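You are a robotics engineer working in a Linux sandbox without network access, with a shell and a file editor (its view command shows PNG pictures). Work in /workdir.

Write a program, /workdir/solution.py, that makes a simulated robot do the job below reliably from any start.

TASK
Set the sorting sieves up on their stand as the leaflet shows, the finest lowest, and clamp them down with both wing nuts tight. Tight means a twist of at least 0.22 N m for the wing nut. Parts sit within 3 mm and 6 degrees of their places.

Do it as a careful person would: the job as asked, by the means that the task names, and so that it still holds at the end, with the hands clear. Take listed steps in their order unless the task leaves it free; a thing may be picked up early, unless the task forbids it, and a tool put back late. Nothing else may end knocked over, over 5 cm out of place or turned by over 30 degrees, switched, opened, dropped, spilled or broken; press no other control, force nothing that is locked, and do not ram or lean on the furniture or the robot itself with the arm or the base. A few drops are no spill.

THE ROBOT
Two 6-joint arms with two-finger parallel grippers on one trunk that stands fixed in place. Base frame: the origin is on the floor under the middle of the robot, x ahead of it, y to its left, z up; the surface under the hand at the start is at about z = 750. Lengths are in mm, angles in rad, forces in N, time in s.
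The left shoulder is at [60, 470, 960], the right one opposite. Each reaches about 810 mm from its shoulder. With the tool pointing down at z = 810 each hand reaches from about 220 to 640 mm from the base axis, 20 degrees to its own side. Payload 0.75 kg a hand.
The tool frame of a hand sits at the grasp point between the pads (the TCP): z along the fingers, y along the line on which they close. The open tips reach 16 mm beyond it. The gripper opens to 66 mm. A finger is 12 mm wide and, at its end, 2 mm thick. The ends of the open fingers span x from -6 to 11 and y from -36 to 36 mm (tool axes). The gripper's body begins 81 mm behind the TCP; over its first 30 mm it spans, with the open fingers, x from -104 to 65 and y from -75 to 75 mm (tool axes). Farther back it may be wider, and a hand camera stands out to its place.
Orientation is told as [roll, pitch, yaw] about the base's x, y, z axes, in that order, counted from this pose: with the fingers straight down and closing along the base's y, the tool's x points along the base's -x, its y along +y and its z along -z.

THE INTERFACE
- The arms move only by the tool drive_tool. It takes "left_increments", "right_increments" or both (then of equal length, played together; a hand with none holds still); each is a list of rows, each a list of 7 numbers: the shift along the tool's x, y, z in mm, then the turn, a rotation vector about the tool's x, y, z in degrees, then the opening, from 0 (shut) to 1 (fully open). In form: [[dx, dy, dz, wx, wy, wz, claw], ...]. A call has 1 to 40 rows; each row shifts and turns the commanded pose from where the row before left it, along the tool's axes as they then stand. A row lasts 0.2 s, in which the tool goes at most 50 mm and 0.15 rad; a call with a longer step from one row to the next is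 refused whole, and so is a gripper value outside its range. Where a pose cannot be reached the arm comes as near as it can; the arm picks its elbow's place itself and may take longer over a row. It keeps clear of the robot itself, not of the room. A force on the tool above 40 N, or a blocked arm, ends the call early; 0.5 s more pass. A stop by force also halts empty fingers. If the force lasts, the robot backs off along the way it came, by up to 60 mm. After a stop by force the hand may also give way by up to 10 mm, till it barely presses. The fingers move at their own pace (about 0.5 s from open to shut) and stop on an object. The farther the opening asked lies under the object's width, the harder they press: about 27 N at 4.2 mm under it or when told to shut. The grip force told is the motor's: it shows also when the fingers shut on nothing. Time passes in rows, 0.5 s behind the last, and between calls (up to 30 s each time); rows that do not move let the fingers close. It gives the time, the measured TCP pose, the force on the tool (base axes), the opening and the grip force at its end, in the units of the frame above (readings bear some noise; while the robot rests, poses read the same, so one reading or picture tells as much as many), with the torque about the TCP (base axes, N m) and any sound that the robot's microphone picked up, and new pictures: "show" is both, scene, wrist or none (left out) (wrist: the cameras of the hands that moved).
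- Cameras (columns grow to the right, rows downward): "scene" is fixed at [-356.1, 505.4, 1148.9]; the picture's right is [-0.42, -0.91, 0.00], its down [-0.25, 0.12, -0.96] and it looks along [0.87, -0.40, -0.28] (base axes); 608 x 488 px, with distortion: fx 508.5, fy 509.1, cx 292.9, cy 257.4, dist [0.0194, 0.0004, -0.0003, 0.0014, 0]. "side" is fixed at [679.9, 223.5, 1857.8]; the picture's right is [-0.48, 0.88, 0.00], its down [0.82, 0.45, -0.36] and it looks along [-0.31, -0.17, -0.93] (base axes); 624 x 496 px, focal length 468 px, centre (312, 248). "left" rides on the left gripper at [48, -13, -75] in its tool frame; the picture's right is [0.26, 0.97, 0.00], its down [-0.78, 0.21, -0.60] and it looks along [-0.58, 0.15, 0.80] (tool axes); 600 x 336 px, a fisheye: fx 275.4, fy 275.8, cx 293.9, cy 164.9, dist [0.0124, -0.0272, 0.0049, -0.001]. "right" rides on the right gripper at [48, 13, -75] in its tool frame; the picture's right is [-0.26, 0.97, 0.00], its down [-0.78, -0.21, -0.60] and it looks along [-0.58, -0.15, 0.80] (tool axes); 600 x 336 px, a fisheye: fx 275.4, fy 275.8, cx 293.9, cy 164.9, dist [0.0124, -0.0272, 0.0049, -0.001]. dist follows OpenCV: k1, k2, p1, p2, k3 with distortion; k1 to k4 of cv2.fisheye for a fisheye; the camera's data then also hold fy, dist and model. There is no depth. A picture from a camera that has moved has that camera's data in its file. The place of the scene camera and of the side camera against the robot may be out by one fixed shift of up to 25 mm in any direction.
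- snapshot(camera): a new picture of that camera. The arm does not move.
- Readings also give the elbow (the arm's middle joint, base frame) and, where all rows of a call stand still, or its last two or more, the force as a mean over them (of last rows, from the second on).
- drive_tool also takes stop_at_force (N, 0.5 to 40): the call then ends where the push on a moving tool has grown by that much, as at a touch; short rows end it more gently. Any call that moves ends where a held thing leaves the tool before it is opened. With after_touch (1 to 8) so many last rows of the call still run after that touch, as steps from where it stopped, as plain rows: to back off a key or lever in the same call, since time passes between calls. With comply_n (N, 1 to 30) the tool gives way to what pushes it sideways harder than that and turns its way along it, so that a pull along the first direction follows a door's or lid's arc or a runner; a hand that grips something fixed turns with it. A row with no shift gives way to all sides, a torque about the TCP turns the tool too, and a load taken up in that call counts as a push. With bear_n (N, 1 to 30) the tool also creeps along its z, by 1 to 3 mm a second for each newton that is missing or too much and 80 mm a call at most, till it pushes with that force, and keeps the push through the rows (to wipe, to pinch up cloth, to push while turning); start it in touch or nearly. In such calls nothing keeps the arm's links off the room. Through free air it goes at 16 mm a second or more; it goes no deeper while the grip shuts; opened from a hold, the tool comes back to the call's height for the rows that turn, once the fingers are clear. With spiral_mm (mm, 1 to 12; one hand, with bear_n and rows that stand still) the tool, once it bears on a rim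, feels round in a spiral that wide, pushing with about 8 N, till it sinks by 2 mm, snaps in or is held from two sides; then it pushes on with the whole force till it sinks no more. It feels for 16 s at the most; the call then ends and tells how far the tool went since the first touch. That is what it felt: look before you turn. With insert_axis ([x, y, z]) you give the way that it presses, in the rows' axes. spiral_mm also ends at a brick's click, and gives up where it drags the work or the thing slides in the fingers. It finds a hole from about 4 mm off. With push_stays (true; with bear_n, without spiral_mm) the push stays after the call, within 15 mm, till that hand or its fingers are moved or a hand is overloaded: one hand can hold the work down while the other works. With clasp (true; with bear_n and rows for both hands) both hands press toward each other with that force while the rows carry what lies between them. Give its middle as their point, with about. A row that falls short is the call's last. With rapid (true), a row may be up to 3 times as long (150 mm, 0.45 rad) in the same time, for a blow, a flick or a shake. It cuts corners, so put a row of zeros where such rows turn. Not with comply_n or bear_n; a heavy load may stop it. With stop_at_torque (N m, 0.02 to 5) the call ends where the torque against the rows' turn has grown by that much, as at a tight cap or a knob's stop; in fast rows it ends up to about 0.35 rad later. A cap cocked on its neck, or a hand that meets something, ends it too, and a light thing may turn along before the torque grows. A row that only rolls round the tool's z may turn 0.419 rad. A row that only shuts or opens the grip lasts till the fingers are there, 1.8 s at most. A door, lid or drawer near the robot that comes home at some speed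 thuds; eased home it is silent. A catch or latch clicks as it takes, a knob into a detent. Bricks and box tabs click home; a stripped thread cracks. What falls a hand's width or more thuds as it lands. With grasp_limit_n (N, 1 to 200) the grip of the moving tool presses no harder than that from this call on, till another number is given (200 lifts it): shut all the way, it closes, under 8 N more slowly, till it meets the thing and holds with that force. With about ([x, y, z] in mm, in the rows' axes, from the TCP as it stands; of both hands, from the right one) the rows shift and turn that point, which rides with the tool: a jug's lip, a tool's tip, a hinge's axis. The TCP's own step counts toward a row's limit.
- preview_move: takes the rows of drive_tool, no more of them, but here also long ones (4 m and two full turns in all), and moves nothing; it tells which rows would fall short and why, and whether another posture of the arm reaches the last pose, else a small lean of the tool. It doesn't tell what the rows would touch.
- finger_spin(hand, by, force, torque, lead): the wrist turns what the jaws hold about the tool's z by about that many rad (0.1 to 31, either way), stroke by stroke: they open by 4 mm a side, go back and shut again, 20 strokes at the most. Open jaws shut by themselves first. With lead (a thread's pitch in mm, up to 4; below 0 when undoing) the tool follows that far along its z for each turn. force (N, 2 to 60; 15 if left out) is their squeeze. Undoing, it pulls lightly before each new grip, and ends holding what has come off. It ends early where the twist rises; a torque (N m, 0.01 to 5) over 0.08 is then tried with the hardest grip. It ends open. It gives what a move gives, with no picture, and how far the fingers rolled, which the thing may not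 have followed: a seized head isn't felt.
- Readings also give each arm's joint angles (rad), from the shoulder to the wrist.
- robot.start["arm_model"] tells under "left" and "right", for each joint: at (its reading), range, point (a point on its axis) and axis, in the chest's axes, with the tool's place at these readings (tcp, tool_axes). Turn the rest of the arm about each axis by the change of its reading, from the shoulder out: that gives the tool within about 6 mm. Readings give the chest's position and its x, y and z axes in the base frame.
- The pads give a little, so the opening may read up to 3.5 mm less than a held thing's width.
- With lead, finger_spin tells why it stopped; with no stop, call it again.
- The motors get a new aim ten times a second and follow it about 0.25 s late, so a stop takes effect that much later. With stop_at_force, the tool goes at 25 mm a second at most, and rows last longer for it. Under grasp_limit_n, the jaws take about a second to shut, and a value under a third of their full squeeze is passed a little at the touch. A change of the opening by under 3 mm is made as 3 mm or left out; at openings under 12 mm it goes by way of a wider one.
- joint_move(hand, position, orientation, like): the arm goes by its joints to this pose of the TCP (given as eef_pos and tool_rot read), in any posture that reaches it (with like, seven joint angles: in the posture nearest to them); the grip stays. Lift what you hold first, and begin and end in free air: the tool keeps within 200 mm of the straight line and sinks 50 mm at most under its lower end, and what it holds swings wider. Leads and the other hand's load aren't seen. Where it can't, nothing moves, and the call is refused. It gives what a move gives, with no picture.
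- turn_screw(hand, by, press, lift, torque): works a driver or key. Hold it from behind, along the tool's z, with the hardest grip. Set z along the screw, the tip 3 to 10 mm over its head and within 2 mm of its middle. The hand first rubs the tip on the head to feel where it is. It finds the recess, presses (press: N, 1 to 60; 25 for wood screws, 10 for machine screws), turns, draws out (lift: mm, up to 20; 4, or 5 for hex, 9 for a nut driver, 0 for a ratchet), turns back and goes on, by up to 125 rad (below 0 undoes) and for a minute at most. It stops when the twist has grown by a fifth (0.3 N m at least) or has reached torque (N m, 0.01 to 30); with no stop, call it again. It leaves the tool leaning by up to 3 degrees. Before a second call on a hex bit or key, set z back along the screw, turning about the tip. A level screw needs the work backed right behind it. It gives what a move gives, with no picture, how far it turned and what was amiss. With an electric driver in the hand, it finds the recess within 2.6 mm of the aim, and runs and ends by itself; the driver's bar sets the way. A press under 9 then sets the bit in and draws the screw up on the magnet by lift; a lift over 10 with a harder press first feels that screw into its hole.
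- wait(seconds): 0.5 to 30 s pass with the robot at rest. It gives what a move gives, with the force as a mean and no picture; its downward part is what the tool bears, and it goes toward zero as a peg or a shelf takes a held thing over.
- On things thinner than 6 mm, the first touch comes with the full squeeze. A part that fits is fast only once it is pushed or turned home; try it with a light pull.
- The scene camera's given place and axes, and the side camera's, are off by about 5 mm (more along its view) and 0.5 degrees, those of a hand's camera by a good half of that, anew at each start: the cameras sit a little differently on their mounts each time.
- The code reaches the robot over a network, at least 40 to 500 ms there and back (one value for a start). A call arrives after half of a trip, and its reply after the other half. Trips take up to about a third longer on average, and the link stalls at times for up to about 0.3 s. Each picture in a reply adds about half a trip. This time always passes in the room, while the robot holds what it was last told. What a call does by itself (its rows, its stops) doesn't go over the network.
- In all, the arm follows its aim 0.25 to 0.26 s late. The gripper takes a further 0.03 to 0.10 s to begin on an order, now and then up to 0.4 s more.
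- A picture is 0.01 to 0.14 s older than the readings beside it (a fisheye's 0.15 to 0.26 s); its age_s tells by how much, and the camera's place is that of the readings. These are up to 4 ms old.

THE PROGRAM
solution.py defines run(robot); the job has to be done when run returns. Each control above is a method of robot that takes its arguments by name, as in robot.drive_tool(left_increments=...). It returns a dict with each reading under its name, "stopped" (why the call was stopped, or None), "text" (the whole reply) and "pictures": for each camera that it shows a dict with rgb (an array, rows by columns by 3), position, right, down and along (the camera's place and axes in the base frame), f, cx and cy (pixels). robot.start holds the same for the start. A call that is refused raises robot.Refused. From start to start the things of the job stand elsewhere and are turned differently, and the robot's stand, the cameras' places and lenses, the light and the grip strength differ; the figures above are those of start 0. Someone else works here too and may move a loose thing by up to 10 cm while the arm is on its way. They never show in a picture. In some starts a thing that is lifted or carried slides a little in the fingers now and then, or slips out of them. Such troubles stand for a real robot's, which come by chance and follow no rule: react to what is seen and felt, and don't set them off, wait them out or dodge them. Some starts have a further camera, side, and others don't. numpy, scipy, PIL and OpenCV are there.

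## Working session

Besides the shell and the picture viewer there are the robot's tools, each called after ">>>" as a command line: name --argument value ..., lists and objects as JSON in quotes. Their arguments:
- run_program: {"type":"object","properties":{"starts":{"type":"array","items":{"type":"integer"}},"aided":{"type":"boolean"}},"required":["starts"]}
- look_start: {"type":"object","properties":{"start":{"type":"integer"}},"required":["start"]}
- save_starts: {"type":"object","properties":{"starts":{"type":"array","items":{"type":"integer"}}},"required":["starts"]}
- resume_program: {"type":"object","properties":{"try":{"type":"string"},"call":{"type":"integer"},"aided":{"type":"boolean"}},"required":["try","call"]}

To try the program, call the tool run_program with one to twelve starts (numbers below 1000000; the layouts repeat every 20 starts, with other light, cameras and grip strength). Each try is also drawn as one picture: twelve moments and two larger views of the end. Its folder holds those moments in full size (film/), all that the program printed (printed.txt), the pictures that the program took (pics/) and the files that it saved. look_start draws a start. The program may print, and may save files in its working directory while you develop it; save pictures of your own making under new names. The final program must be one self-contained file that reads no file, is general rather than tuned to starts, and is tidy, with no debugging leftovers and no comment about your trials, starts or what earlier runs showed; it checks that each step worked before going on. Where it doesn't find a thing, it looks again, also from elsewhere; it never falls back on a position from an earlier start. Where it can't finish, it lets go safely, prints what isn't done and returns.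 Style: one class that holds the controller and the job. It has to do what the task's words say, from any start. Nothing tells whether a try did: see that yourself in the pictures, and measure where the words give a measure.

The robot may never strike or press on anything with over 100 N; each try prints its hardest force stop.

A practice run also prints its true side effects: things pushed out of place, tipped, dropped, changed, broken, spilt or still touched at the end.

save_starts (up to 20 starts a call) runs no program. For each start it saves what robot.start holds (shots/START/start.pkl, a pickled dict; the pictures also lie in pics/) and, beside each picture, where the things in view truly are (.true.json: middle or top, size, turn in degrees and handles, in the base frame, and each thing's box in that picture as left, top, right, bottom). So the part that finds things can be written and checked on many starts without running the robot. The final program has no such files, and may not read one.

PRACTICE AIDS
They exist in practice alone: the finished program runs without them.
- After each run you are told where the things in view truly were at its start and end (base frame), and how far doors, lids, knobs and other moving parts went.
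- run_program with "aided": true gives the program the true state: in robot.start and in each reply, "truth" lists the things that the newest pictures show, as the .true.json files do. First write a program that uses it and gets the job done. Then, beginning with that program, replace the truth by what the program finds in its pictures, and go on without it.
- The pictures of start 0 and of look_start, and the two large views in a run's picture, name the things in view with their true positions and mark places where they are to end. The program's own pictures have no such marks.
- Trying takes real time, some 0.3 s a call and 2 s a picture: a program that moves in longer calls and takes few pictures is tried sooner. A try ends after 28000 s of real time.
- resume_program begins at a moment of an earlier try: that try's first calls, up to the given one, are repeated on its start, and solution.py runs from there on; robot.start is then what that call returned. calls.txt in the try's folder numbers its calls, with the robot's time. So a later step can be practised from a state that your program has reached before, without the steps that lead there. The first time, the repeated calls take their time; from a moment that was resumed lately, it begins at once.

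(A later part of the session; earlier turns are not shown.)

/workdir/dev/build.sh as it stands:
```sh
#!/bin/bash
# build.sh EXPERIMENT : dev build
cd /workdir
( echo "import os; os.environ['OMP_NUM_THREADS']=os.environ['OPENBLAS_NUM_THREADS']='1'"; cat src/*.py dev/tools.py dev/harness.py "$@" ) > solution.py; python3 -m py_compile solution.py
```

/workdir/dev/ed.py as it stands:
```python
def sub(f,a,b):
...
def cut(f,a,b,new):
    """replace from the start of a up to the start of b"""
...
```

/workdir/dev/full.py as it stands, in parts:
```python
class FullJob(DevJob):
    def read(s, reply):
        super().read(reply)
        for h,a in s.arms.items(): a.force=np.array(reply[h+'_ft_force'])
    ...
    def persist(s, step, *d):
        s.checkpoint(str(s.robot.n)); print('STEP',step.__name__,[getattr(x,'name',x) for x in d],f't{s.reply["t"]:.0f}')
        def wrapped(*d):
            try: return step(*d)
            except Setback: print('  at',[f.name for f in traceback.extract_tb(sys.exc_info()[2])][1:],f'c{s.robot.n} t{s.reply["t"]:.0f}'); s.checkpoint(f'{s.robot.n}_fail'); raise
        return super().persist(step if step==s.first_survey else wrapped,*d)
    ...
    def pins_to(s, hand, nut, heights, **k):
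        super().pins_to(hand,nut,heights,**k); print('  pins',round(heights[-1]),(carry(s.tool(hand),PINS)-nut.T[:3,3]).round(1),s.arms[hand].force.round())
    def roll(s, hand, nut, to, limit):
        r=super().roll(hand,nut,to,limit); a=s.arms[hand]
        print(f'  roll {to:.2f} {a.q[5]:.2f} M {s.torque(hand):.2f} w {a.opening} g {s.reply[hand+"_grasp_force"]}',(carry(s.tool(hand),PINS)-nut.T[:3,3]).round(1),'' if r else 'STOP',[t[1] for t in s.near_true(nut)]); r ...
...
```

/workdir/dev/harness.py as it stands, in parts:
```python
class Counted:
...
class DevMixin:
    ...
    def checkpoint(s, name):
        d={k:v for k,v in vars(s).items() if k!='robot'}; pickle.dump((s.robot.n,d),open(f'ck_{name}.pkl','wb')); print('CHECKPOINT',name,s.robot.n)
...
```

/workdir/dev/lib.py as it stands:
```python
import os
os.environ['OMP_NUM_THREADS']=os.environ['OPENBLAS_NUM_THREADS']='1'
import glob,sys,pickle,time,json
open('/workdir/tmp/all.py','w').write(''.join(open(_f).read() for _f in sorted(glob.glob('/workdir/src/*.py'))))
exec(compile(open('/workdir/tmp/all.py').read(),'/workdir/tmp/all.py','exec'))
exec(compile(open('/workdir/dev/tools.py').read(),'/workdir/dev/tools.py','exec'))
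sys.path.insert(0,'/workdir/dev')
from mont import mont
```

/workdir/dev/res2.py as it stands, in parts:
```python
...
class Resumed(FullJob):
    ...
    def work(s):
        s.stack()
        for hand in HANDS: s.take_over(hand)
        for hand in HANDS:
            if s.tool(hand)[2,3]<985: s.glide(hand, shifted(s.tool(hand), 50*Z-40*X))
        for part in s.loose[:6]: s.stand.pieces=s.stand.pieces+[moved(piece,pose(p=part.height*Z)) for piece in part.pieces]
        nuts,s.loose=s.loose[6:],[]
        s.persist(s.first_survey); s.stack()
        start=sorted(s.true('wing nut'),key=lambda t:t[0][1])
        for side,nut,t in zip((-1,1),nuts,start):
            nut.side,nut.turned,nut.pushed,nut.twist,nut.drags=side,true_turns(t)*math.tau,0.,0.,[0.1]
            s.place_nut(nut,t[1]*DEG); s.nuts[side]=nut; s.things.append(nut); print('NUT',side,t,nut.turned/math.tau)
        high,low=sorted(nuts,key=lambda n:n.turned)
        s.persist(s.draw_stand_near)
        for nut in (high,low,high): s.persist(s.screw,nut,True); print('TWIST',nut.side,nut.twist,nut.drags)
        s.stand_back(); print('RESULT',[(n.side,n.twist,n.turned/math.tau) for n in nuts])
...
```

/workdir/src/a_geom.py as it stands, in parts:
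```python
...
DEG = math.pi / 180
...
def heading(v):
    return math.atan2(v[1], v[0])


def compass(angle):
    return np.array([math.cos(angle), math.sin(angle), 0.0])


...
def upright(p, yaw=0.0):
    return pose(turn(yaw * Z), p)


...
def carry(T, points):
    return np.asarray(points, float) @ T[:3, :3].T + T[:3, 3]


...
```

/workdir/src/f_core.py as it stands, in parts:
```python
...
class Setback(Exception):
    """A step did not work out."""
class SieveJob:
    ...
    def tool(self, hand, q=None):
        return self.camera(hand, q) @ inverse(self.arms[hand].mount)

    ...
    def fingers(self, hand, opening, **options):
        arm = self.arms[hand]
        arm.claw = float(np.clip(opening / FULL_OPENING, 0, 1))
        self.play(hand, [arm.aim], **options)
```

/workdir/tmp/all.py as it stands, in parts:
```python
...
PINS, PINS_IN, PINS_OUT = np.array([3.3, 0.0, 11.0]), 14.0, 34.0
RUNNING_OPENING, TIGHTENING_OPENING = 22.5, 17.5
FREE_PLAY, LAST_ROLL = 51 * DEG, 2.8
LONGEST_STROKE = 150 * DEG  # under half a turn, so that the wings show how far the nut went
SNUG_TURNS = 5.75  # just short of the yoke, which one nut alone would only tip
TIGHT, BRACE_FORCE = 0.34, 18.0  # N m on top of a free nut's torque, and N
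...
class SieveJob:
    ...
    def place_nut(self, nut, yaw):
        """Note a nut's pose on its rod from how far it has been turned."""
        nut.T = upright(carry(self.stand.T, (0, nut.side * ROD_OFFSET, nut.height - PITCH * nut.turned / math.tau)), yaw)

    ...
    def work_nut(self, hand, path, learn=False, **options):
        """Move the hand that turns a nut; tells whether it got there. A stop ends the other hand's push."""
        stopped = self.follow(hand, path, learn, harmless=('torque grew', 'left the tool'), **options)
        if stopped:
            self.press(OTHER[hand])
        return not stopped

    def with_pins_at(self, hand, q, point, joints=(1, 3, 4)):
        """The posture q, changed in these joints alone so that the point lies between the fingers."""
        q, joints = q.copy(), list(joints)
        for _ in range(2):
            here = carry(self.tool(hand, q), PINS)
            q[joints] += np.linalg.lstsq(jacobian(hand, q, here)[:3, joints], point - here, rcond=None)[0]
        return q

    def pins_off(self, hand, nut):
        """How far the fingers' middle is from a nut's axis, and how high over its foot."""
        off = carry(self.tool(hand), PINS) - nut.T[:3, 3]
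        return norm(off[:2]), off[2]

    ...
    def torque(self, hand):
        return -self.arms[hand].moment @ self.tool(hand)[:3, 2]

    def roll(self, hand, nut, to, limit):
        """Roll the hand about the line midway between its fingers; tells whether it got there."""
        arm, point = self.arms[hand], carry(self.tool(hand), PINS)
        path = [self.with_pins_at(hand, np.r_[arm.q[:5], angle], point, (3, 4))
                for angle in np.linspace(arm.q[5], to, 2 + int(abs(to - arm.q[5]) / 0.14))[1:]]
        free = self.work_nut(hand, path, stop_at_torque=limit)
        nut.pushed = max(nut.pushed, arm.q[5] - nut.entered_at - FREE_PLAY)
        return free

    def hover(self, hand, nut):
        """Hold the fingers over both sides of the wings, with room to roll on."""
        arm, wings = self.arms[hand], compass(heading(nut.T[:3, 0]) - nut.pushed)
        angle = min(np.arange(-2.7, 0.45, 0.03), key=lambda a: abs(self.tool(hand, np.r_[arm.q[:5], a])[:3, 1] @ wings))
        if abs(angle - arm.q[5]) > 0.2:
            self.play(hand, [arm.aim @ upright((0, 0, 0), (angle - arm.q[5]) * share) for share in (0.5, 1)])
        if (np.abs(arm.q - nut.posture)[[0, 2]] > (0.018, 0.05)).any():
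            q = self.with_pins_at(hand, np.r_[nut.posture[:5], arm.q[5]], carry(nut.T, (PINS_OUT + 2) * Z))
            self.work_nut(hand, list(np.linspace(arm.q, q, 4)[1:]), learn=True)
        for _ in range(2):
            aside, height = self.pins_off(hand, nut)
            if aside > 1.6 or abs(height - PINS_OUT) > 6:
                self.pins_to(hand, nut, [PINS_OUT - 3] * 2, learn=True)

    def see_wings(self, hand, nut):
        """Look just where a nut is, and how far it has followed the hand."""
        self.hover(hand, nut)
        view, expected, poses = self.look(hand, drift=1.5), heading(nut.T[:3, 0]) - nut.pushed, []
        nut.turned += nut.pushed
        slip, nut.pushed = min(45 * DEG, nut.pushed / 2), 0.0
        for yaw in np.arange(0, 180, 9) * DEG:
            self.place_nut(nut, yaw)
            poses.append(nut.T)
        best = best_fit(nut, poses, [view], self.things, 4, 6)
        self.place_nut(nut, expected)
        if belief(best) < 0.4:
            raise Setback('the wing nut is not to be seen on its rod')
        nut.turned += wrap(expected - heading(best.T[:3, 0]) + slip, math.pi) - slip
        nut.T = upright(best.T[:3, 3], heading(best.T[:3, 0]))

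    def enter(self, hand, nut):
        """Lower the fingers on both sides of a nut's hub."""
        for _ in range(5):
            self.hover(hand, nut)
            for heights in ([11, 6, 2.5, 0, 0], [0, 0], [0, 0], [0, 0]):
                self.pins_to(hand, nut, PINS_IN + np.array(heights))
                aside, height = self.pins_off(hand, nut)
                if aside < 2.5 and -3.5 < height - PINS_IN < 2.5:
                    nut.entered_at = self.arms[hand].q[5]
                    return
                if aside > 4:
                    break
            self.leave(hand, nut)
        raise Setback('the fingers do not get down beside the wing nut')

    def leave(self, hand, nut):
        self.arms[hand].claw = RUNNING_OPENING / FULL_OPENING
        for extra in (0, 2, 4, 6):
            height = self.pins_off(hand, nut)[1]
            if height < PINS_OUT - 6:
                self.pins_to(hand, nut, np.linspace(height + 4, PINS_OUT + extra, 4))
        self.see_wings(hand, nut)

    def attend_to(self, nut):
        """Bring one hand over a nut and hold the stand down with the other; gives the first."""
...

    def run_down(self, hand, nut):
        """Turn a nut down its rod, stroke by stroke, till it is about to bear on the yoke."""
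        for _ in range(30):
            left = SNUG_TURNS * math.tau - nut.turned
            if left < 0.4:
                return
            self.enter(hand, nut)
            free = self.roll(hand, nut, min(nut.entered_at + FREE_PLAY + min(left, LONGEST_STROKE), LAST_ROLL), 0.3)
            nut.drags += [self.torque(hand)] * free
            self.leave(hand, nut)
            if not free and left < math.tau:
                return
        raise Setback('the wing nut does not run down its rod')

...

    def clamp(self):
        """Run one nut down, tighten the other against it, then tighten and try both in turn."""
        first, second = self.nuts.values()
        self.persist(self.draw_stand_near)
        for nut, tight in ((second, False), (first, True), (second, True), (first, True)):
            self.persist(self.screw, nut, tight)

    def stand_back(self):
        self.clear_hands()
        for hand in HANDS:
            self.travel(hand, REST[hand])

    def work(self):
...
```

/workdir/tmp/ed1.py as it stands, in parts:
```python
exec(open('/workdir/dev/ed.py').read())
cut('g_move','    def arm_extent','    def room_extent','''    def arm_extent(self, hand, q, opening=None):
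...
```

```bash
cd /workdir; cat > dev/res3.py <<'EOF'
import inspect, textwrap
class Probe(Resumed):
    def stack(s): pass
    def hover(s, hand, nut):
        arm, wings = s.arms[hand], compass(heading(nut.T[:3, 0]) - nut.pushed)
        angle = min(np.arange(-1.5, 1.6, 0.03), key=lambda a: abs(s.tool(hand, np.r_[arm.q[:5], a])[:3, 1] @ wings))
        if abs(angle - arm.q[5]) > 0.2:
            s.play(hand, [arm.aim @ upright((0, 0, 0), (angle - arm.q[5]) * share) for share in (0.25,0.5,0.75, 1)])
        if (np.abs(arm.q - nut.posture)[[0, 2]] > (0.018, 0.05)).any():
            q = s.with_pins_at(hand, np.r_[nut.posture[:5], arm.q[5]], carry(nut.T, (PINS_OUT + 2) * Z))
            s.work_nut(hand, list(np.linspace(arm.q, q, 4)[1:]), learn=True)
        for _ in range(2):
            aside, height = s.pins_off(hand, nut)
            if aside > 1.6 or abs(height - PINS_OUT) > 6: s.pins_to(hand, nut, [PINS_OUT - 3] * 2, learn=True)
    def screw(s, nut, tight):
        if getattr(s,'did',0): return
        s.did=1; hand=s.attend_to(nut); arm=s.arms[hand]; t0=nut.turned
        for cap,opening in [(200,17.5),(12,17.5),(200,22.5),(6,22.5),(12,17.5),(200,17.5),(6,22.5),(12,17.5),(200,17.5),(16,17.5),(16,17.5),(6,22.5)]:
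            print('TRIAL',cap,opening)
            s.enter(hand,nut); s.pins_to(hand,nut,[11.5,11.5]); s.fingers(hand,opening,grasp_limit_n=cap); e=nut.entered_at
            play=FREE_PLAY-(0.2 if opening<20 else 0.05)
            for a in np.arange(0,0.36,0.05):
                if not s.roll(hand,nut,e+play+a,1.0) or s.torque(hand)>0.7: break
            s.fingers(hand,RUNNING_OPENING+5); s.roll(hand,nut,e+0.2,1.0); s.leave(hand,nut)
            back=nut.turned-t0
            if back>0.08:
                s.enter(hand,nut); s.fingers(hand,RUNNING_OPENING,grasp_limit_n=6); s.roll(hand,nut,nut.entered_at-FREE_PLAY-back,0.5); s.roll(hand,nut,nut.entered_at-back,0.5)
                nut.T=nut.T@upright((0,0,0),back); nut.turned-=back; nut.pushed=0.; s.leave(hand,nut)
def run(robot):
    try: j=Probe(Counted(robot,0)); j.work(); print('END',j.robot.n,j.reply['t'])
    except Exception: traceback.print_exc(file=sys.stdout); j.checkpoint('crash')
    print(' '*3000)
EOF
bash dev/build.sh dev/full.py dev/res2.py dev/res3.py; grep -n "grasp_limit" src/*.py | cut -c1-170
```

```text
src/i_job.py:30:        self.fingers(hand, 0, grasp_limit_n=10 if part.kind == 'nut' and is_lying(part.T) else 200)
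src/j_stand.py:30:        self.fingers(hand, opening, grasp_limit_n=200)
src/k_clamp.py:128:        self.fingers(hand, RUNNING_OPENING, grasp_limit_n=200)
```

>>> resume_program --try "038_start219" --call 848 --aided true

```text
start 219: the program ran to its end; ended at 2023 s after 312 calls; force stops 0; side effects: none; picture: runs/041_start219/film.png
truly, at the start (base frame, mm): catch pan middle [480.0, -275.0, 776.0], turned -90.0 degrees; fine sieve middle [375.0, 125.0, 776.0], turned -65.0 degrees; medium sieve middle [335.0, -161.0, 776.0], turned 87.0 degrees; coarse sieve middle [480.0, 235.0, 776.0], turned -15.0 degrees; sieve lid middle [329.0, 253.0, 774.0], turned 100.0 degrees; clamp yoke middle [360.0, -20.0, 764.0], turned -90.0 degrees; wing nut middle [485.0, -160.0, 768.0], turned -90.0 degrees; wing nut middle [393.0, -245.0, 766.0], turned 58.0 degrees; sieve board middle [425.0, -20.0, 754.0], turned -90.0 degrees; sieve stand middle [475.0, -20.0, 838.0], turned -90.0 degrees; cord lock plunger middle [583.0, 120.0, 754.0], turned 10.0 degrees; cord lock plunger middle [586.0, 96.0, 754.0], turned 163.0 degrees; cord lock plunger middle [584.0, 142.0, 754.0], turned -132.0 degrees; cord lock plunger middle [597.0, 125.0, 754.0], turned -162.0 degrees; cord lock barrel middle [595.0, 61.0, 758.0], turned 119.0 degrees; cord lock barrel middle [602.0, 87.0, 758.0], turned -33.0 degrees
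truly, at the end (base frame, mm): catch pan middle [473.0, -18.0, 789.0], turned -47.0 degrees; fine sieve middle [474.0, -19.0, 817.0], turned 55.0 degrees; medium sieve middle [473.0, -20.0, 845.0], turned -80.0 degrees; coarse sieve middle [473.0, -19.0, 872.0], turned 58.0 degrees; sieve lid middle [473.0, -18.0, 898.0], turned -155.0 degrees; clamp yoke middle [474.0, -17.0, 899.0], turned -90.0 degrees; wing nut middle [472.0, -76.0, 914.0], turned -166.0 degrees; wing nut middle [474.0, 40.0, 912.0], turned -18.0 degrees; cord lock barrel middle [536.0, 352.0, 758.0], turned -149.0 degrees; sieve leaflet middle [565.0, -490.0, 883.0], turned -165.0 degrees; cord lock plunger middle [573.0, 335.0, 754.0], turned -53.0 degrees; cord lock barrel middle [576.0, 351.0, 758.0], turned 106.0 degrees; cord lock plunger middle [578.0, 311.0, 754.0], turned -29.0 degrees; cord lock barrel middle [583.0, 281.0, 758.0], turned 144.0 degrees; cord lock plunger middle [585.0, 301.0, 754.0], turned -143.0 degrees; cord lock barrel middle [593.0, 332.0, 758.0], turned -18.0 degrees
```

```bash
cd /workdir && python3 - <<'EOF'
import re
for l in open('runs/041_start219/printed.txt'):
    if l.startswith('TRIAL'): print('\n'+l.strip(),end=': ')
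    m=re.match(r'\s+roll (\S+) (\S+) M (\S+) w (\S+) g (\S+) \[(.*?)\] (STOP)? ?\[(.*?)\]',l)
    if m and float(m.group(4))<26: print(f'{m.group(3)}/{m.group(4)}/{m.group(5)}/z{m.group(6).split()[-1]}/{int(m.group(8))%180}{"S" if m.group(7) else ""}',end='  ')
    if 'stopped' in l or 'Setback' in l or 'Error' in l: print('<'+l.strip()[25:70]+'>',end=' ')
EOF
```

```text
TRIAL 200 17.5: 0.13/16.1/2.7/z11./10  0.47/16.5/4.7/z11./10  0.54/17.2/7.4/z11.3/9  0.58/18.0/9.2/z11.2/7  0.45/18.8/4.7/z11.1/5  0.61/19.3/7.3/z11./4  0.74/19.9/9.2/z11.1/3  -0.43/22.6/1.8/z15.4/3  0.10/22.1/0.1/z13.4/3  
TRIAL 12 17.5: 0.10/19.1/0.0/z10.8/3  0.07/19.1/0.1/z10.7/3  0.09/19.1/0.1/z10.8/3  0.13/18.8/8.4/z11./3  0.66/19.1/9.3/z11./2  0.72/19.6/11.4/z10.9/1  -0.17/22.9/0.7/z13.7/3  0.13/22.6/0.1/z13.8/4  
TRIAL 200 22.5: 0.17/22.6/0.1/z11./4  0.11/22.9/1.3/z11.6/4  0.16/22.9/0.9/z11.7/3  0.18/22.9/1.4/z11.7/0  0.17/22.9/1.1/z11.5/177  0.22/22.9/1.1/z11.5/174  0.21/23.1/1.3/z11.5/171  0.18/23.2/1.7/z11.5/169  -0.13/22.6/1.1/z15.2/12  0.10/22.3/0.0/z15.1/13  
TRIAL 6 22.5: 0.10/22.3/0.1/z12.7/13  0.08/22.3/0.1/z12.6/13  0.19/22.3/0.0/z12.6/12  0.17/22.3/0.9/z12.6/9  0.19/22.6/0.7/z12.6/7  0.20/22.6/1.3/z12.7/4  0.16/22.6/1.5/z12.7/1  0.19/22.6/1.6/z12.7/178  -0.12/21.3/1.7/z14./14  0.09/20.8/0.2/z13.9/14  
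TRIAL 12 17.5: 0.14/17.8/0.2/z10.4/14  0.07/17.8/0.1/z10.5/14  0.10/18.1/0.8/z10.2/14  0.08/17.2/0.0/z10.6/2  0.13/17.2/0.2/z10.3/2  0.12/17.6/1.1/z10.5/2  0.12/17.6/1.5/z10.7/2  0.19/17.6/1.1/z10.7/179  -0.18/22.9/1.0/z15.5/10  0.06/22.6/0.1/z15.7/11  
TRIAL 200 17.5: 0.11/17.8/0.7/z9.1/11  0.17/18.0/1.4/z8.9/10  0.14/15.9/3.0/z8.2/3  0.13/15.9/2.4/z8.2/0  0.18/15.9/2.3/z8.3/177  0.14/16.1/2.7/z7.7/174  0.21/16.1/2.7/z8./172  0.19/16.1/3.0/z8.4/169  -0.19/22.5/1.0/z11.6/9  0.14/22.1/0.1/z13./10  
TRIAL 6 22.5: 0.12/22.3/0.5/z11.4/10  0.11/22.5/0.9/z11./8  0.18/22.6/1.5/z11./6  0.18/22.6/1.9/z11.2/2  0.19/22.6/2.0/z11.3/0  0.16/22.6/1.1/z11.3/177  0.18/22.6/1.4/z11.2/174  0.20/22.6/1.8/z11.2/171  -0.11/21.3/2.1/z16.1/16  0.17/20.8/0.0/z16.3/17  
TRIAL 12 17.5: 0.14/17.8/0.1/z9.7/17  0.23/18.1/0.9/z9.5/16  0.17/18.1/1.0/z9.4/15  0.16/18.1/1.0/z9.4/12  0.19/18.3/1.9/z9.4/9  0.18/18.3/1.4/z9.5/6  0.19/18.3/1.1/z9.5/3  0.20/18.4/1.5/z9.6/1  -0.20/21.9/1.5/z12.6/15  0.09/21.4/0.0/z12.3/15  
TRIAL 200 17.5: 0.18/17.8/0.9/z9.6/15  0.09/15.1/3.5/z9.2/6  0.14/18.1/0.0/z9.1/6  0.07/17.2/0.3/z9.1/2  0.18/17.6/1.2/z9.2/2  0.19/17.7/1.3/z9.2/0  0.16/17.8/1.7/z9.3/177  0.18/17.8/2.0/z10./177  -0.12/21.4/0.2/z13.8/16  0.13/21.3/0.1/z13.1/16  
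TRIAL 16 17.5: 0.08/17.2/0.6/z12.4/16  0.16/17.4/0.6/z12.6/16  0.15/17.8/1.6/z12.3/15  0.18/17.7/1.3/z13.2/12  0.19/17.7/1.0/z13.2/9  0.18/17.8/2.1/z13.4/7  0.19/17.8/1.8/z13.3/4  0.18/18.0/2.2/z13.3/1  -0.05/21.3/0.3/z15.8/12  0.13/21.3/0.1/z16./12  
TRIAL 16 17.5: 0.15/17.7/1.8/z8.4/11  0.19/17.8/1.9/z8.5/9  0.11/17.8/1.4/z9.2/6  0.17/18.1/2.7/z9.8/6  0.19/18.4/3.7/z9.9/4  0.16/18.4/4.0/z10./1  < (right hand): the held thing left the tool; > 0.00/17.4/0.4/z10.5/163S  -0.11/22.6/1.1/z14.6/7  0.08/22.3/0.0/z12.6/7  
TRIAL 6 22.5: 0.11/22.3/0.0/z12.1/7  0.14/22.3/0.0/z12.4/7  0.16/22.9/1.5/z12.5/7  0.14/22.9/1.9/z12.5/4  0.20/22.8/1.3/z12.4/1  0.14/22.9/2.0/z12.7/178  0.17/22.9/1.9/z12.7/175  0.17/22.9/1.4/z12.7/173  -0.14/21.8/1.4/z12.8/14  0.12/21.3/0.1/z12.8/14  
```

```bash
cd /workdir; cat > tmp/t_ramp.py <<'EOF'
import re,glob,numpy as np
for f in sorted(glob.glob('/workdir/runs/03[4579]*/printed.txt')+glob.glob('/workdir/runs/040*/printed.txt')):
    drags={};out=[];side=None;cur=[];strokes=[];small=False;tot=0
    def flush():
        if strokes:
            d=np.median(drags.get(side,[0.1])); last=[m-d for s in strokes[-2:] for m in s]; one=[m-d for m in strokes[-1]]
            band=lambda t:sum(0.15<x<0.34 for x in t)
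            out.append(f'{side:+d}:t{tot:.2f} n{len(strokes)} b{band(one)}/{band(last[-10:])} e{last[-1]:.2f}')
    for l in open(f):
        if l.startswith('TURN'):
            flush(); strokes=[]; side=int(l.split()[1])
        if 'fingers (17.5' in l: small=True;cur=[]
        if 'fingers (27.5' in l and small:
            small=False
            if cur: strokes.append(cur)
        m=re.search(r'total (\S+)',l)
        if m: tot=float(m.group(1))
        m=re.match(r'\s+roll (\S+) (\S+) M (\S+) w (\S+) g (\S+) \[(.*?)\] (STOP)?',l)
        if m and not m.group(7):
            if small: cur.append(float(m.group(3)))
            elif float(m.group(4))<25: drags.setdefault(side,[]).append(float(m.group(3)))
    flush(); print(f.split('/')[-2][:3]+f.split('/')[-2][9:],' | '.join(out))
EOF
python3 tmp/t_ramp.py
```

```text
03452 -1:t6.23 n2 b6/6 e0.36 | +1:t6.21 n2 b11/7 e0.41 | -1:t6.24 n1 b0/0 e0.98
03453 -1:t6.23 n2 b5/5 e0.42 | +1:t6.14 n3 b6/6 e0.34 | -1:t6.24 n1 b0/0 e0.91
03454 +1:t6.22 n2 b5/5 e0.41
03455 -1:t6.19 n2 b6/6 e0.36 | +1:t6.05 n3 b3/3 e0.35 | -1:t6.19 n2 b0/0 e0.72
03456 -1:t6.20 n2 b6/6 e0.44 | +1:t6.01 n1 b10/6 e0.36
03457 
03458 -1:t6.18 n3 b7/7 e0.43 | +1:t6.06 n2 b7/7 e0.36 | -1:t6.18 n1 b0/0 e0.59
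03459 -1:t6.19 n5 b1/4 e0.45 | +1:t6.02 n2 b1/2 e0.40 | -1:t6.20 n1 b1/1 e0.80
03461 -1:t6.17 n1 b6/6 e0.47 | +1:t6.02 n1 b7/7 e0.35 | -1:t6.17 n1 b0/0 e0.70
03464 
03467 
03468 -1:t6.19 n4 b5/5 e0.46 | +1:t6.03 n1 b9/7 e0.36 | -1:t6.20 n1 b1/1 e0.67
037102 -1:t6.21 n3 b4/5 e0.45 | +1:t6.19 n2 b11/7 e0.38 | -1:t6.22 n1 b0/0 e0.70
037103 -1:t6.17 n2 b4/4 e0.34 | +1:t6.03 n1 b7/6 e0.35 | -1:t6.17 n1 b2/2 e0.51
037106 -1:t6.18 n2 b7/7 e0.41 | +1:t6.04 n2 b2/7 e0.38 | -1:t6.18 n1 b0/0 e0.55
037112 -1:t6.17 n2 b6/6 e0.38 | +1:t6.04 n2 b4/4 e0.42 | -1:t6.17 n1 b0/0 e0.62
037113 -1:t6.20 n2 b6/6 e0.48 | +1:t6.00 n1 b9/8 e0.38 | -1:t6.20 n1 b0/0 e0.55
037114 +1:t6.25 n2 b8/7 e0.40 | -1:t5.98 n2 b6/6 e0.36 | +1:t6.26 n1 b1/1 e0.68
037115 -1:t6.22 n2 b6/6 e0.40 | +1:t6.01 n1 b12/10 e0.34 | -1:t6.22 n1 b2/2 e0.67
037116 -1:t6.26 n3 b4/6 e0.47 | +1:t6.16 n3 b11/5 e0.43 | -1:t6.24 n1 b0/0 e0.53
037117 -1:t6.20 n2 b7/7 e0.44 | +1:t6.00 n1 b8/7 e0.41 | -1:t6.20 n1 b0/0 e0.45
037118 -1:t6.22 n3 b0/4 e0.36 | +1:t6.19 n2 b3/4 e0.41 | -1:t6.22 n1 b1/1 e0.56
037119 -1:t6.37 n2 b5/5 e0.40 | +1:t6.18 n2 b0/5 e0.35 | -1:t6.38 n1 b1/1 e0.52
037122 -1:t6.19 n2 b5/5 e0.36 | +1:t6.20 n2 b8/7 e0.41 | -1:t6.20 n1 b2/2 e0.51
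039219 -1:t6.15 n3 b5/5 e0.35 | +1:t6.04 n1 b6/6 e0.49 | -1:t6.15 n1 b0/0 e0.43
040219 -1:t5.48 n1 b0/0 e0.64 | +1:t6.85 n1 b0/0 e1.13 | -1:t5.99 n3 b1/1 e0.51
```

```bash
cd /workdir && grep -n "drags\|twist" src/*.py | grep -v k_clamp | cut -c1-200; grep -n -i "nut\|torque" dev/fake.py | cut -c1-200; cat dev/dry.sh; cat dev/ed.py
```

```text
src/a_geom.py:77:def nudged(T, twist):
src/a_geom.py:78:    """T shifted by twist[:3] and turned about its own origin by twist[3:] (base axes)."""
src/a_geom.py:79:    return pose(turn(twist[3:]) @ T[:3, :3], T[:3, 3] + twist[:3])
src/a_geom.py:83:    """The twist that nudges A onto B."""
src/a_geom.py:88:    """Maps a body's twist about one point to its twist about a point that far from there."""
src/a_geom.py:95:    """Covariance of a twist with these standard deviations along and about the axes R."""
src/a_geom.py:146:    """The twist of a frame at this point of the hand for each joint's turn."""
src/a_geom.py:190:    twist = gap(start, end)
src/a_geom.py:191:    rolls = norm(twist[:3]) < 1e-6 and norm(np.cross(twist[3:], end[:3, 2])) < 1e-6
src/a_geom.py:192:    count = max(1, math.ceil(max(norm(twist[:3]) / 49, norm(twist[3:]) / (0.41 if rolls else 0.148))))
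src/a_geom.py:193:    return [nudged(start, twist * (k + 1) / count) for k in range(count)]
src/d_vision.py:135:    """How far each edge point moves across its edge with the twists of the movers (views, things)."""
src/d_vision.py:196:        for mover, twist in zip(movers, step.reshape(-1, 6)):
src/d_vision.py:197:            mover.T = nudged(mover.T, twist)
src/f_core.py:196:        twist = gap(start, T)
src/f_core.py:197:        length = max(norm(twist[:3]), 280 * norm(twist[3:]))
src/f_core.py:198:        path = [self.joints_for(hand, nudged(start, twist * share)) for share in eased(length, pace)]
src/i_job.py:161:            part.turned, part.pushed, part.twist, part.drags = 0.0, 0.0, 0.0, [0.1]
src/m_run.py:51:            twists = ' and '.join(f'{nut.twist:.2f} N m after {nut.turned / math.tau:.1f} turns' for nut in self.nuts.values())
src/m_run.py:52:            print(f'Done: the sieves are stacked, and the wing nuts hold {twists}.')
14:    def drive_tool(s,left_increments=None,right_increments=None,stop_at_torque=None,grasp_limit_n=None):
31:            if p.kind=='nut' and t.truth['tilt']>30:
32:                t=t.truth; p.T=resting(NUT,turn((t['yaw']*DEG+rng.integers(2)*math.pi)*Z)@turn(90*DEG*X)@turn(rng.choice([-1,1])*NUT_ROCKS*Z),t['centre'],759 if t['centre'][2]>762 else 750,NUT_MIDD
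35:    def seek_nut(s,nut): s.close_ups(carry(nut.T,NUT_MIDDLE))
36:    def find_nut(s,nut,*a):
37:        if not is_lying(nut.T): nut.T=upright(np.r_[nut.T[:2,3],759],heading(nut.T[:3,0]))
38:        return OK(nut.T)
40:    def see_wings(s,hand,nut):
42:        yaw=heading(nut.T[:3,0])-nut.pushed; best_fit=lambda n,*a:OK(upright(n.T[:3,3],yaw)); super().see_wings(hand,nut); s.nut=nut
43:    def torque(s,h): return .1+max(0,(s.nut.turned+s.nut.pushed)/math.tau-6)*3
44:    def turning_posture(s,nut):
45:        h,q=super().turning_posture(nut); print(f' T{h[0]}{180-tilt_of(s.tool(h,q)):.0f}/{q[2]:.2f}',end=''); return h,q
cd /workdir; (python3 dev/fake.py "${1:-[1,4,5,7,8,12,13,14,16,17]}" > tmp/f1.txt 2>&1 & python3 dev/fake.py "${2:-[0,2,3,6,9,10,11,15,18,19]}" > tmp/f2.txt 2>&1; wait); cat tmp/f1.txt tmp/f2.txt | grep -v calls | sed 's/Done: the sieves.*/ DONE/; s/: the [a-z]* [a-z]* is not on.*//' | cut -c1-260
def sub(f,a,b):
    f='/workdir/'+(f if '/' in f else 'src/'+f.replace('.py','')+'.py'); s=open(f).read(); assert s.count(a)==1,(f,a,s.count(a)); open(f,'w').write(s.replace(a,b))
def cut(f,a,b,new):
    """replace from the start of a up to the start of b"""
    f='/workdir/'+(f if '/' in f else 'src/'+f.replace('.py','')+'.py'); s=open(f).read(); assert s.count(a)==1,(f,a,s.count(a)); i=s.index(a); k=s.index(b,i+1) if b else len(s); open(f,'w').write(s[:i]+new+s[k:])
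```

```bash
cd /workdir && cat > tmp/ed7.py <<'EOF'
exec(open('/workdir/dev/ed.py').read())
sub('k_clamp',"""        nut.pushed = max(nut.pushed, arm.q[5] - nut.entered_at - FREE_PLAY)
""","""        rolled = arm.q[5] - nut.entered_at
        nut.pushed = np.clip(nut.pushed, rolled - FREE_PLAY, rolled + FREE_PLAY)
""")
sub('k_clamp','''    def hover(self, hand, nut):
        """Hold the fingers over both sides of the wings, with room to roll on."""''','''    def hover(self, hand, nut, way=1):
        """Hold the fingers over both sides of the wings, with room to roll on (1) or back (-1)."""''')
sub('k_clamp',"angle = min(np.arange(-2.7, 0.45, 0.03), key","angle = min(way * np.arange(-2.7, 0.45, 0.03), key")
sub('k_clamp',"slip, nut.pushed = min(45 * DEG, nut.pushed / 2), 0.0","slip, nut.pushed = np.clip(nut.pushed / 2, -45 * DEG, 45 * DEG), 0.0")
sub('k_clamp',"    def enter(self, hand, nut):","    def enter(self, hand, nut, way=1):")
sub('k_clamp',"""            self.hover(hand, nut)
            for heights""","""            self.hover(hand, nut, way)
            for heights""")
cut('k_clamp',"    def run_down(self, hand, nut):",None,'''    def let_up(self, hand, nut, way=1):
        """Take the load off the fingers and lift them out."""
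        self.fingers(hand, RUNNING_OPENING + 5)
        self.roll(hand, nut, self.arms[hand].q[5] - 0.4 * way, 1.0)
        self.leave(hand, nut)

    def run_on(self, hand, nut, by):
        """Turn a free nut on in one quick stroke; tells whether it stayed free."""
        self.enter(hand, nut)
        free = self.roll(hand, nut, min(nut.entered_at + FREE_PLAY + min(by, LONGEST_STROKE), LAST_ROLL), 0.3)
        nut.drags += [self.torque(hand)] * free
        self.leave(hand, nut)
        return free

    def back_off(self, hand, nut):
        self.enter(hand, nut, -1)
        self.fingers(hand, TIGHTENING_OPENING)
        self.roll(hand, nut, nut.entered_at - FREE_PLAY - 1.0, 1.0)
        self.let_up(hand, nut, -1)
        nut.torques = []

    def is_clamping(self, nut, doubts):
        """A nut that clamps has stiffened bit by bit; one that only binds stops all at once, or too early."""
        at = nut.turned + nut.pushed
        gradual, far_enough = sum(0.2 < torque < TIGHT for torque in nut.torques[-12:]) > 2, at > SNUG
        return abs(at - nut.tight_at) < 0.4 or gradual and (far_enough or doubts > 1) or far_enough and doubts > 2

    def feel_on(self, hand, nut, doubts):
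        """Turn a nut on in small steps till two readings in a row show that it holds; tells whether it clamps.

        A nut that has bound before is given more twist each time, unless it clamps."""
        self.enter(hand, nut)
        self.fingers(hand, TIGHTENING_OPENING)
        start = angle = nut.entered_at + FREE_PLAY - 0.2
        nut.torques.append(0.0)
        nut.twist, clamping, end = 0.0, False, min(start + LONGEST_STROKE, LAST_ROLL)
        while angle < end and self.pins_off(hand, nut)[0] < 8 and self.roll(hand, nut, angle, 1.0):
            nut.torques.append(self.torque(hand) - np.median(nut.drags))
            nut.twist, most = sorted(nut.torques[-2:])
            clamping = nut.twist > TIGHT and self.is_clamping(nut, doubts)
            if clamping or nut.twist > TIGHT + 0.15 * min(doubts, 3):
                break
            angle += 0.03 if most > TIGHT else 0.05 if most > 0.17 or angle < start + 0.3 else 0.1 if most > 0.11 else 0.2
        self.let_up(hand, nut)
        return clamping

    def screw(self, nut, tight):
        """Turn a nut down till it is about to bear on the yoke, or on till it is tight; back it off where it binds."""
        hand, doubts = self.attend_to(nut), 0
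        for _ in range(40):
            left = SNUG - nut.turned
            if left < 0.4 and not tight:
                return
            if left > 0.4 and nut.twist < 0.15 and self.run_on(hand, nut, left):
                continue
            if self.feel_on(hand, nut, doubts):
                nut.tight_at = nut.turned
                return
            if nut.twist > TIGHT:
                doubts += 1
                if doubts > 5:
                    break
                print(f'A wing nut binds after {nut.turned / math.tau:.1f} turns; backing it off.')
                self.back_off(hand, nut)
        raise Setback('the wing nut does not clamp the yoke')
''')
sub('e_plan',"SNUG_TURNS = 5.75  # just short","SNUG = 5.75 * math.tau  # a nut's turn to just short")
sub('i_job',"            part.turned, part.pushed, part.twist, part.drags = 0.0, 0.0, 0.0, [0.1]\n",
"            part.turned, part.pushed, part.tight_at = 0.0, 0.0, math.inf\n            part.twist, part.torques, part.drags = 0.0, [], [0.1]\n")
cut('m_run',"    def clamp(self):","    def stand_back",'''    def clamp(self):
        """Run one nut down, then tighten them in turn till one is found to be tight as it is."""
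        first, second = self.nuts.values()
        self.persist(self.draw_stand_near)
        self.persist(self.screw, second, False)
        for nut in (first, second) * 3:
            tight_at = nut.tight_at
            self.persist(self.screw, nut, True)
            if abs(nut.turned - tight_at) < 0.4:
                return

''')
sub('dev/full.py',"def see_wings","def see_wings")
for f in ('dev/res.py','dev/res2.py'):
    sub(f,"            s.place_nut(nut,t[1]*DEG)","            nut.tight_at,nut.torques=math.inf,[]; s.place_nut(nut,t[1]*DEG)")
sub('dev/res2.py',"for nut in (high,low,high): s.persist","low.tight_at=low.turned if low.turned>6*math.tau else math.inf\n        for nut in (high,low,high): s.persist")
EOF
python3 tmp/ed7.py && grep -n SNUG src/*.py | cut -c1-160; sed -n 150,166p src/i_job.py; bash dev/build.sh dev/full.py dev/res2.py
```

```text
src/e_plan.py:11:SNUG = 5.75 * math.tau  # a nut's turn to just short of the yoke, which one nut alone would only tip
src/k_clamp.py:158:        gradual, far_enough = sum(0.2 < torque < TIGHT for torque in nut.torques[-12:]) > 2, at > SNUG
src/k_clamp.py:184:            left = SNUG - nut.turned
        """Check that a part has stayed in its seat, and count it to the stand from now on."""
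        seat = inverse(self.stand.T) @ goal
        views = [self.look(watcher, drift=2), self.look(OTHER[watcher])]
        part.T = self.stand.T @ seat
        fit = self.refit(part, 2, views)
        local = inverse(self.stand.T) @ part.T
        offset = (local[:3, 3] - seat[:3, 3]) * [1, 1, 0]
        if fit.share < 0.4 or norm(offset) > 2.8 or standing_proud(part, self.stand.T @ seat) > 2.2:
            raise Setback(f'the {part.name} does not sit in its place')
        if part.kind == 'nut':
            part.side = int(np.sign(seat[1, 3]))
            part.turned, part.pushed, part.tight_at = 0.0, 0.0, math.inf
            part.twist, part.torques, part.drags = 0.0, [], [0.1]
            self.nuts[part.side] = part
        else:
            self.stack_offset = offset
            seated = upright(seat[:3, 3] + offset, heading(local[:3, 0]))
```

```bash
cd /workdir && cat > tmp/ed8.py <<'EOF'
exec(open('/workdir/dev/ed.py').read())
sub('k_clamp',"            angle += 0.03 if most > TIGHT else 0.05 if most > 0.17 or angle < start + 0.3 else 0.1 if most > 0.11 else 0.2\n",
"            angle += min(np.interp(most, (0.1, 0.2, TIGHT), (0.2, 0.05, 0.03)), 0.05 + nut.pushed / 4)\n")
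sub('k_clamp',"        start = angle = nut.entered_at + FREE_PLAY - 0.2\n        nut.torques.append(0.0)\n        nut.twist, clamping, end = 0.0, False, min(start + LONGEST_STROKE, LAST_ROLL)\n",
"        angle = nut.entered_at + FREE_PLAY - 0.2\n        nut.torques.append(0.0)\n        nut.twist, clamping, end = 0.0, False, min(angle + LONGEST_STROKE, LAST_ROLL)\n")
sub('k_clamp',"nut.torques[-12:]","nut.torques[-16:]")
EOF
python3 tmp/ed8.py && bash dev/build.sh dev/full.py dev/res2.py && cat > dev/rolls.py <<'EOF'
import re,sys
for l in open(f'/workdir/runs/{sys.argv[1]}/printed.txt'):
    m=re.match(r'\s+roll (\S+) (\S+) M (\S+) w (\S+) g (\S+) \[(.*?)\] (STOP)? ?\[(.*?)\]',l)
    if m: print(f'{round(float(m.group(3))*100)}@{int(m.group(8) or 0)%180}{"S" if m.group(7) else ""}',end=' ')
    elif 'WINGS' in l: print('|',' '.join(l.split()[1:7]))
    elif l.startswith(('TURN','TWIST','RESULT','NUT ','Setback','A wing','Done','Not done','END','Traceback')) or 'Error' in l or 'SOUND' in l: print(l.strip()[:150])
EOF
```

```text
(no output)
```

>>> resume_program --try "038_start219" --call 848 --aided true

```text
start 219: the program ran to its end; ended at 2048 s after 311 calls; force stops 0; side effects: none; picture: runs/042_start219/film.png
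truly, at the start (base frame, mm): catch pan middle [480.0, -275.0, 776.0], turned -90.0 degrees; fine sieve middle [375.0, 125.0, 776.0], turned -65.0 degrees; medium sieve middle [335.0, -161.0, 776.0], turned 87.0 degrees; coarse sieve middle [480.0, 235.0, 776.0], turned -15.0 degrees; sieve lid middle [329.0, 253.0, 774.0], turned 100.0 degrees; clamp yoke middle [360.0, -20.0, 764.0], turned -90.0 degrees; wing nut middle [485.0, -160.0, 768.0], turned -90.0 degrees; wing nut middle [393.0, -245.0, 766.0], turned 58.0 degrees; sieve board middle [425.0, -20.0, 754.0], turned -90.0 degrees; sieve stand middle [475.0, -20.0, 838.0], turned -90.0 degrees; cord lock plunger middle [583.0, 120.0, 754.0], turned 10.0 degrees; cord lock plunger middle [586.0, 96.0, 754.0], turned 163.0 degrees; cord lock plunger middle [584.0, 142.0, 754.0], turned -132.0 degrees; cord lock plunger middle [597.0, 125.0, 754.0], turned -162.0 degrees; cord lock barrel middle [595.0, 61.0, 758.0], turned 119.0 degrees; cord lock barrel middle [602.0, 87.0, 758.0], turned -33.0 degrees
truly, at the end (base frame, mm): catch pan middle [473.0, -19.0, 789.0], turned -47.0 degrees; fine sieve middle [473.0, -19.0, 817.0], turned 55.0 degrees; medium sieve middle [473.0, -20.0, 844.0], turned -80.0 degrees; coarse sieve middle [472.0, -19.0, 872.0], turned 58.0 degrees; sieve lid middle [472.0, -19.0, 898.0], turned -155.0 degrees; clamp yoke middle [473.0, -17.0, 898.0], turned -91.0 degrees; wing nut middle [472.0, -76.0, 913.0], turned 0.0 degrees; wing nut middle [474.0, 40.0, 912.0], turned -19.0 degrees; cord lock barrel middle [536.0, 352.0, 758.0], turned -149.0 degrees; sieve leaflet middle [565.0, -490.0, 883.0], turned -165.0 degrees; cord lock plunger middle [573.0, 335.0, 754.0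], turned -53.0 degrees; cord lock barrel middle [576.0, 351.0, 758.0], turned 106.0 degrees; cord lock plunger middle [578.0, 311.0, 754.0], turned -29.0 degrees; cord lock barrel middle [583.0, 281.0, 758.0], turned 144.0 degrees; cord lock plunger middle [585.0, 301.0, 754.0], turned -143.0 degrees; cord lock barrel middle [593.0, 332.0, 758.0], turned -18.0 degrees
```

```bash
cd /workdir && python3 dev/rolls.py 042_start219
```

```text
NUT -1 ([474, -77, 914], -171, 0, [904, 923]) 5.470000000000005
NUT 1 ([475, 39, 912], -19, 0, [903, 922]) 6.850000000000006
TURN -1 right lean 13.0 q2 1.02
| pushed 0 went -1 total 5.47
-9@4S | pushed 1 went 5 total 5.48
14@5 12@5 45@4 69@3 -9@3 | pushed 0 went 2 total 5.49
A wing nut binds after 5.5 turns; backing it off.
-38@63 7@65 | pushed -57 went -61 total 5.32
17@65 20@64 29@63 29@61 28@57 31@55 36@52 33@50 33@48 36@45 39@43 17@38 -4@35S -10@35 | pushed 19 went 30 total 5.40
22@114 | pushed 112 went 101 total 5.68
22@88 | pushed 25 went 27 total 5.75
16@86 10@86 15@85 20@84 18@81 19@79 9@65 8@65 12@63 9@48 17@48 19@41 18@30 24@19 21@7 47@0 84@0 77@0 -8@1 | pushed 92 went 85 total 5.99
A wing nut binds after 6.0 turns; backing it off.
-19@64 6@65 | pushed -57 went -64 total 5.81
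16@62 16@61 14@58 12@56 14@52 12@50 18@46 16@43 20@38 8@15 12@15 11@15 24@14 15@11 22@10 16@10 14@10 13@10 -7@10 | pushed 112 went 56 total 5.97
20@10 23@9 23@6 24@3 24@1 53@0 86@0 105@0 -9@0 | pushed 5 went 7 total 5.99
A wing nut binds after 6.0 turns; backing it off.
-21@67 10@67 | pushed -57 went -65 total 5.81
7@46 17@46 9@46 11@46 16@46 -3@43S -12@43 | pushed 3 went 25 total 5.88
12@43 10@43 5@35 13@35 5@26 16@26 13@26 13@26 20@22 21@16 23@8 51@0 93@0 125@0 -14@0 | pushed 45 went 42 total 5.99
TWIST -1 0.7116379959940224 [0.1, np.float64(0.21649238612613614), np.float64(0.21766954808894817)]
TURN 1 left lean 16.0 q2 0.88
| pushed 0 went -3 total 6.84
11@163 18@163 18@162 89@160 61@160 -8@161 | pushed 0 went 2 total 6.85
TWIST 1 0.5068623706438993 [0.1]
TURN -1 right lean 12.0 q2 0.99
| pushed 0 went -1 total 5.99
16@0 30@0 41@0 77@0 118@0 -14@0 | pushed 0 went -0 total 5.99
TWIST -1 0.5584782074941999 [0.1, np.float64(0.21649238612613614), np.float64(0.21766954808894817)]
RESULT [(-1, np.float64(0.5584782074941999), np.float64(5.988784780586212)), (1, np.float64(0.5068623706438993), np.float64(6.8493581737178015))]
END 311 2048.0
```

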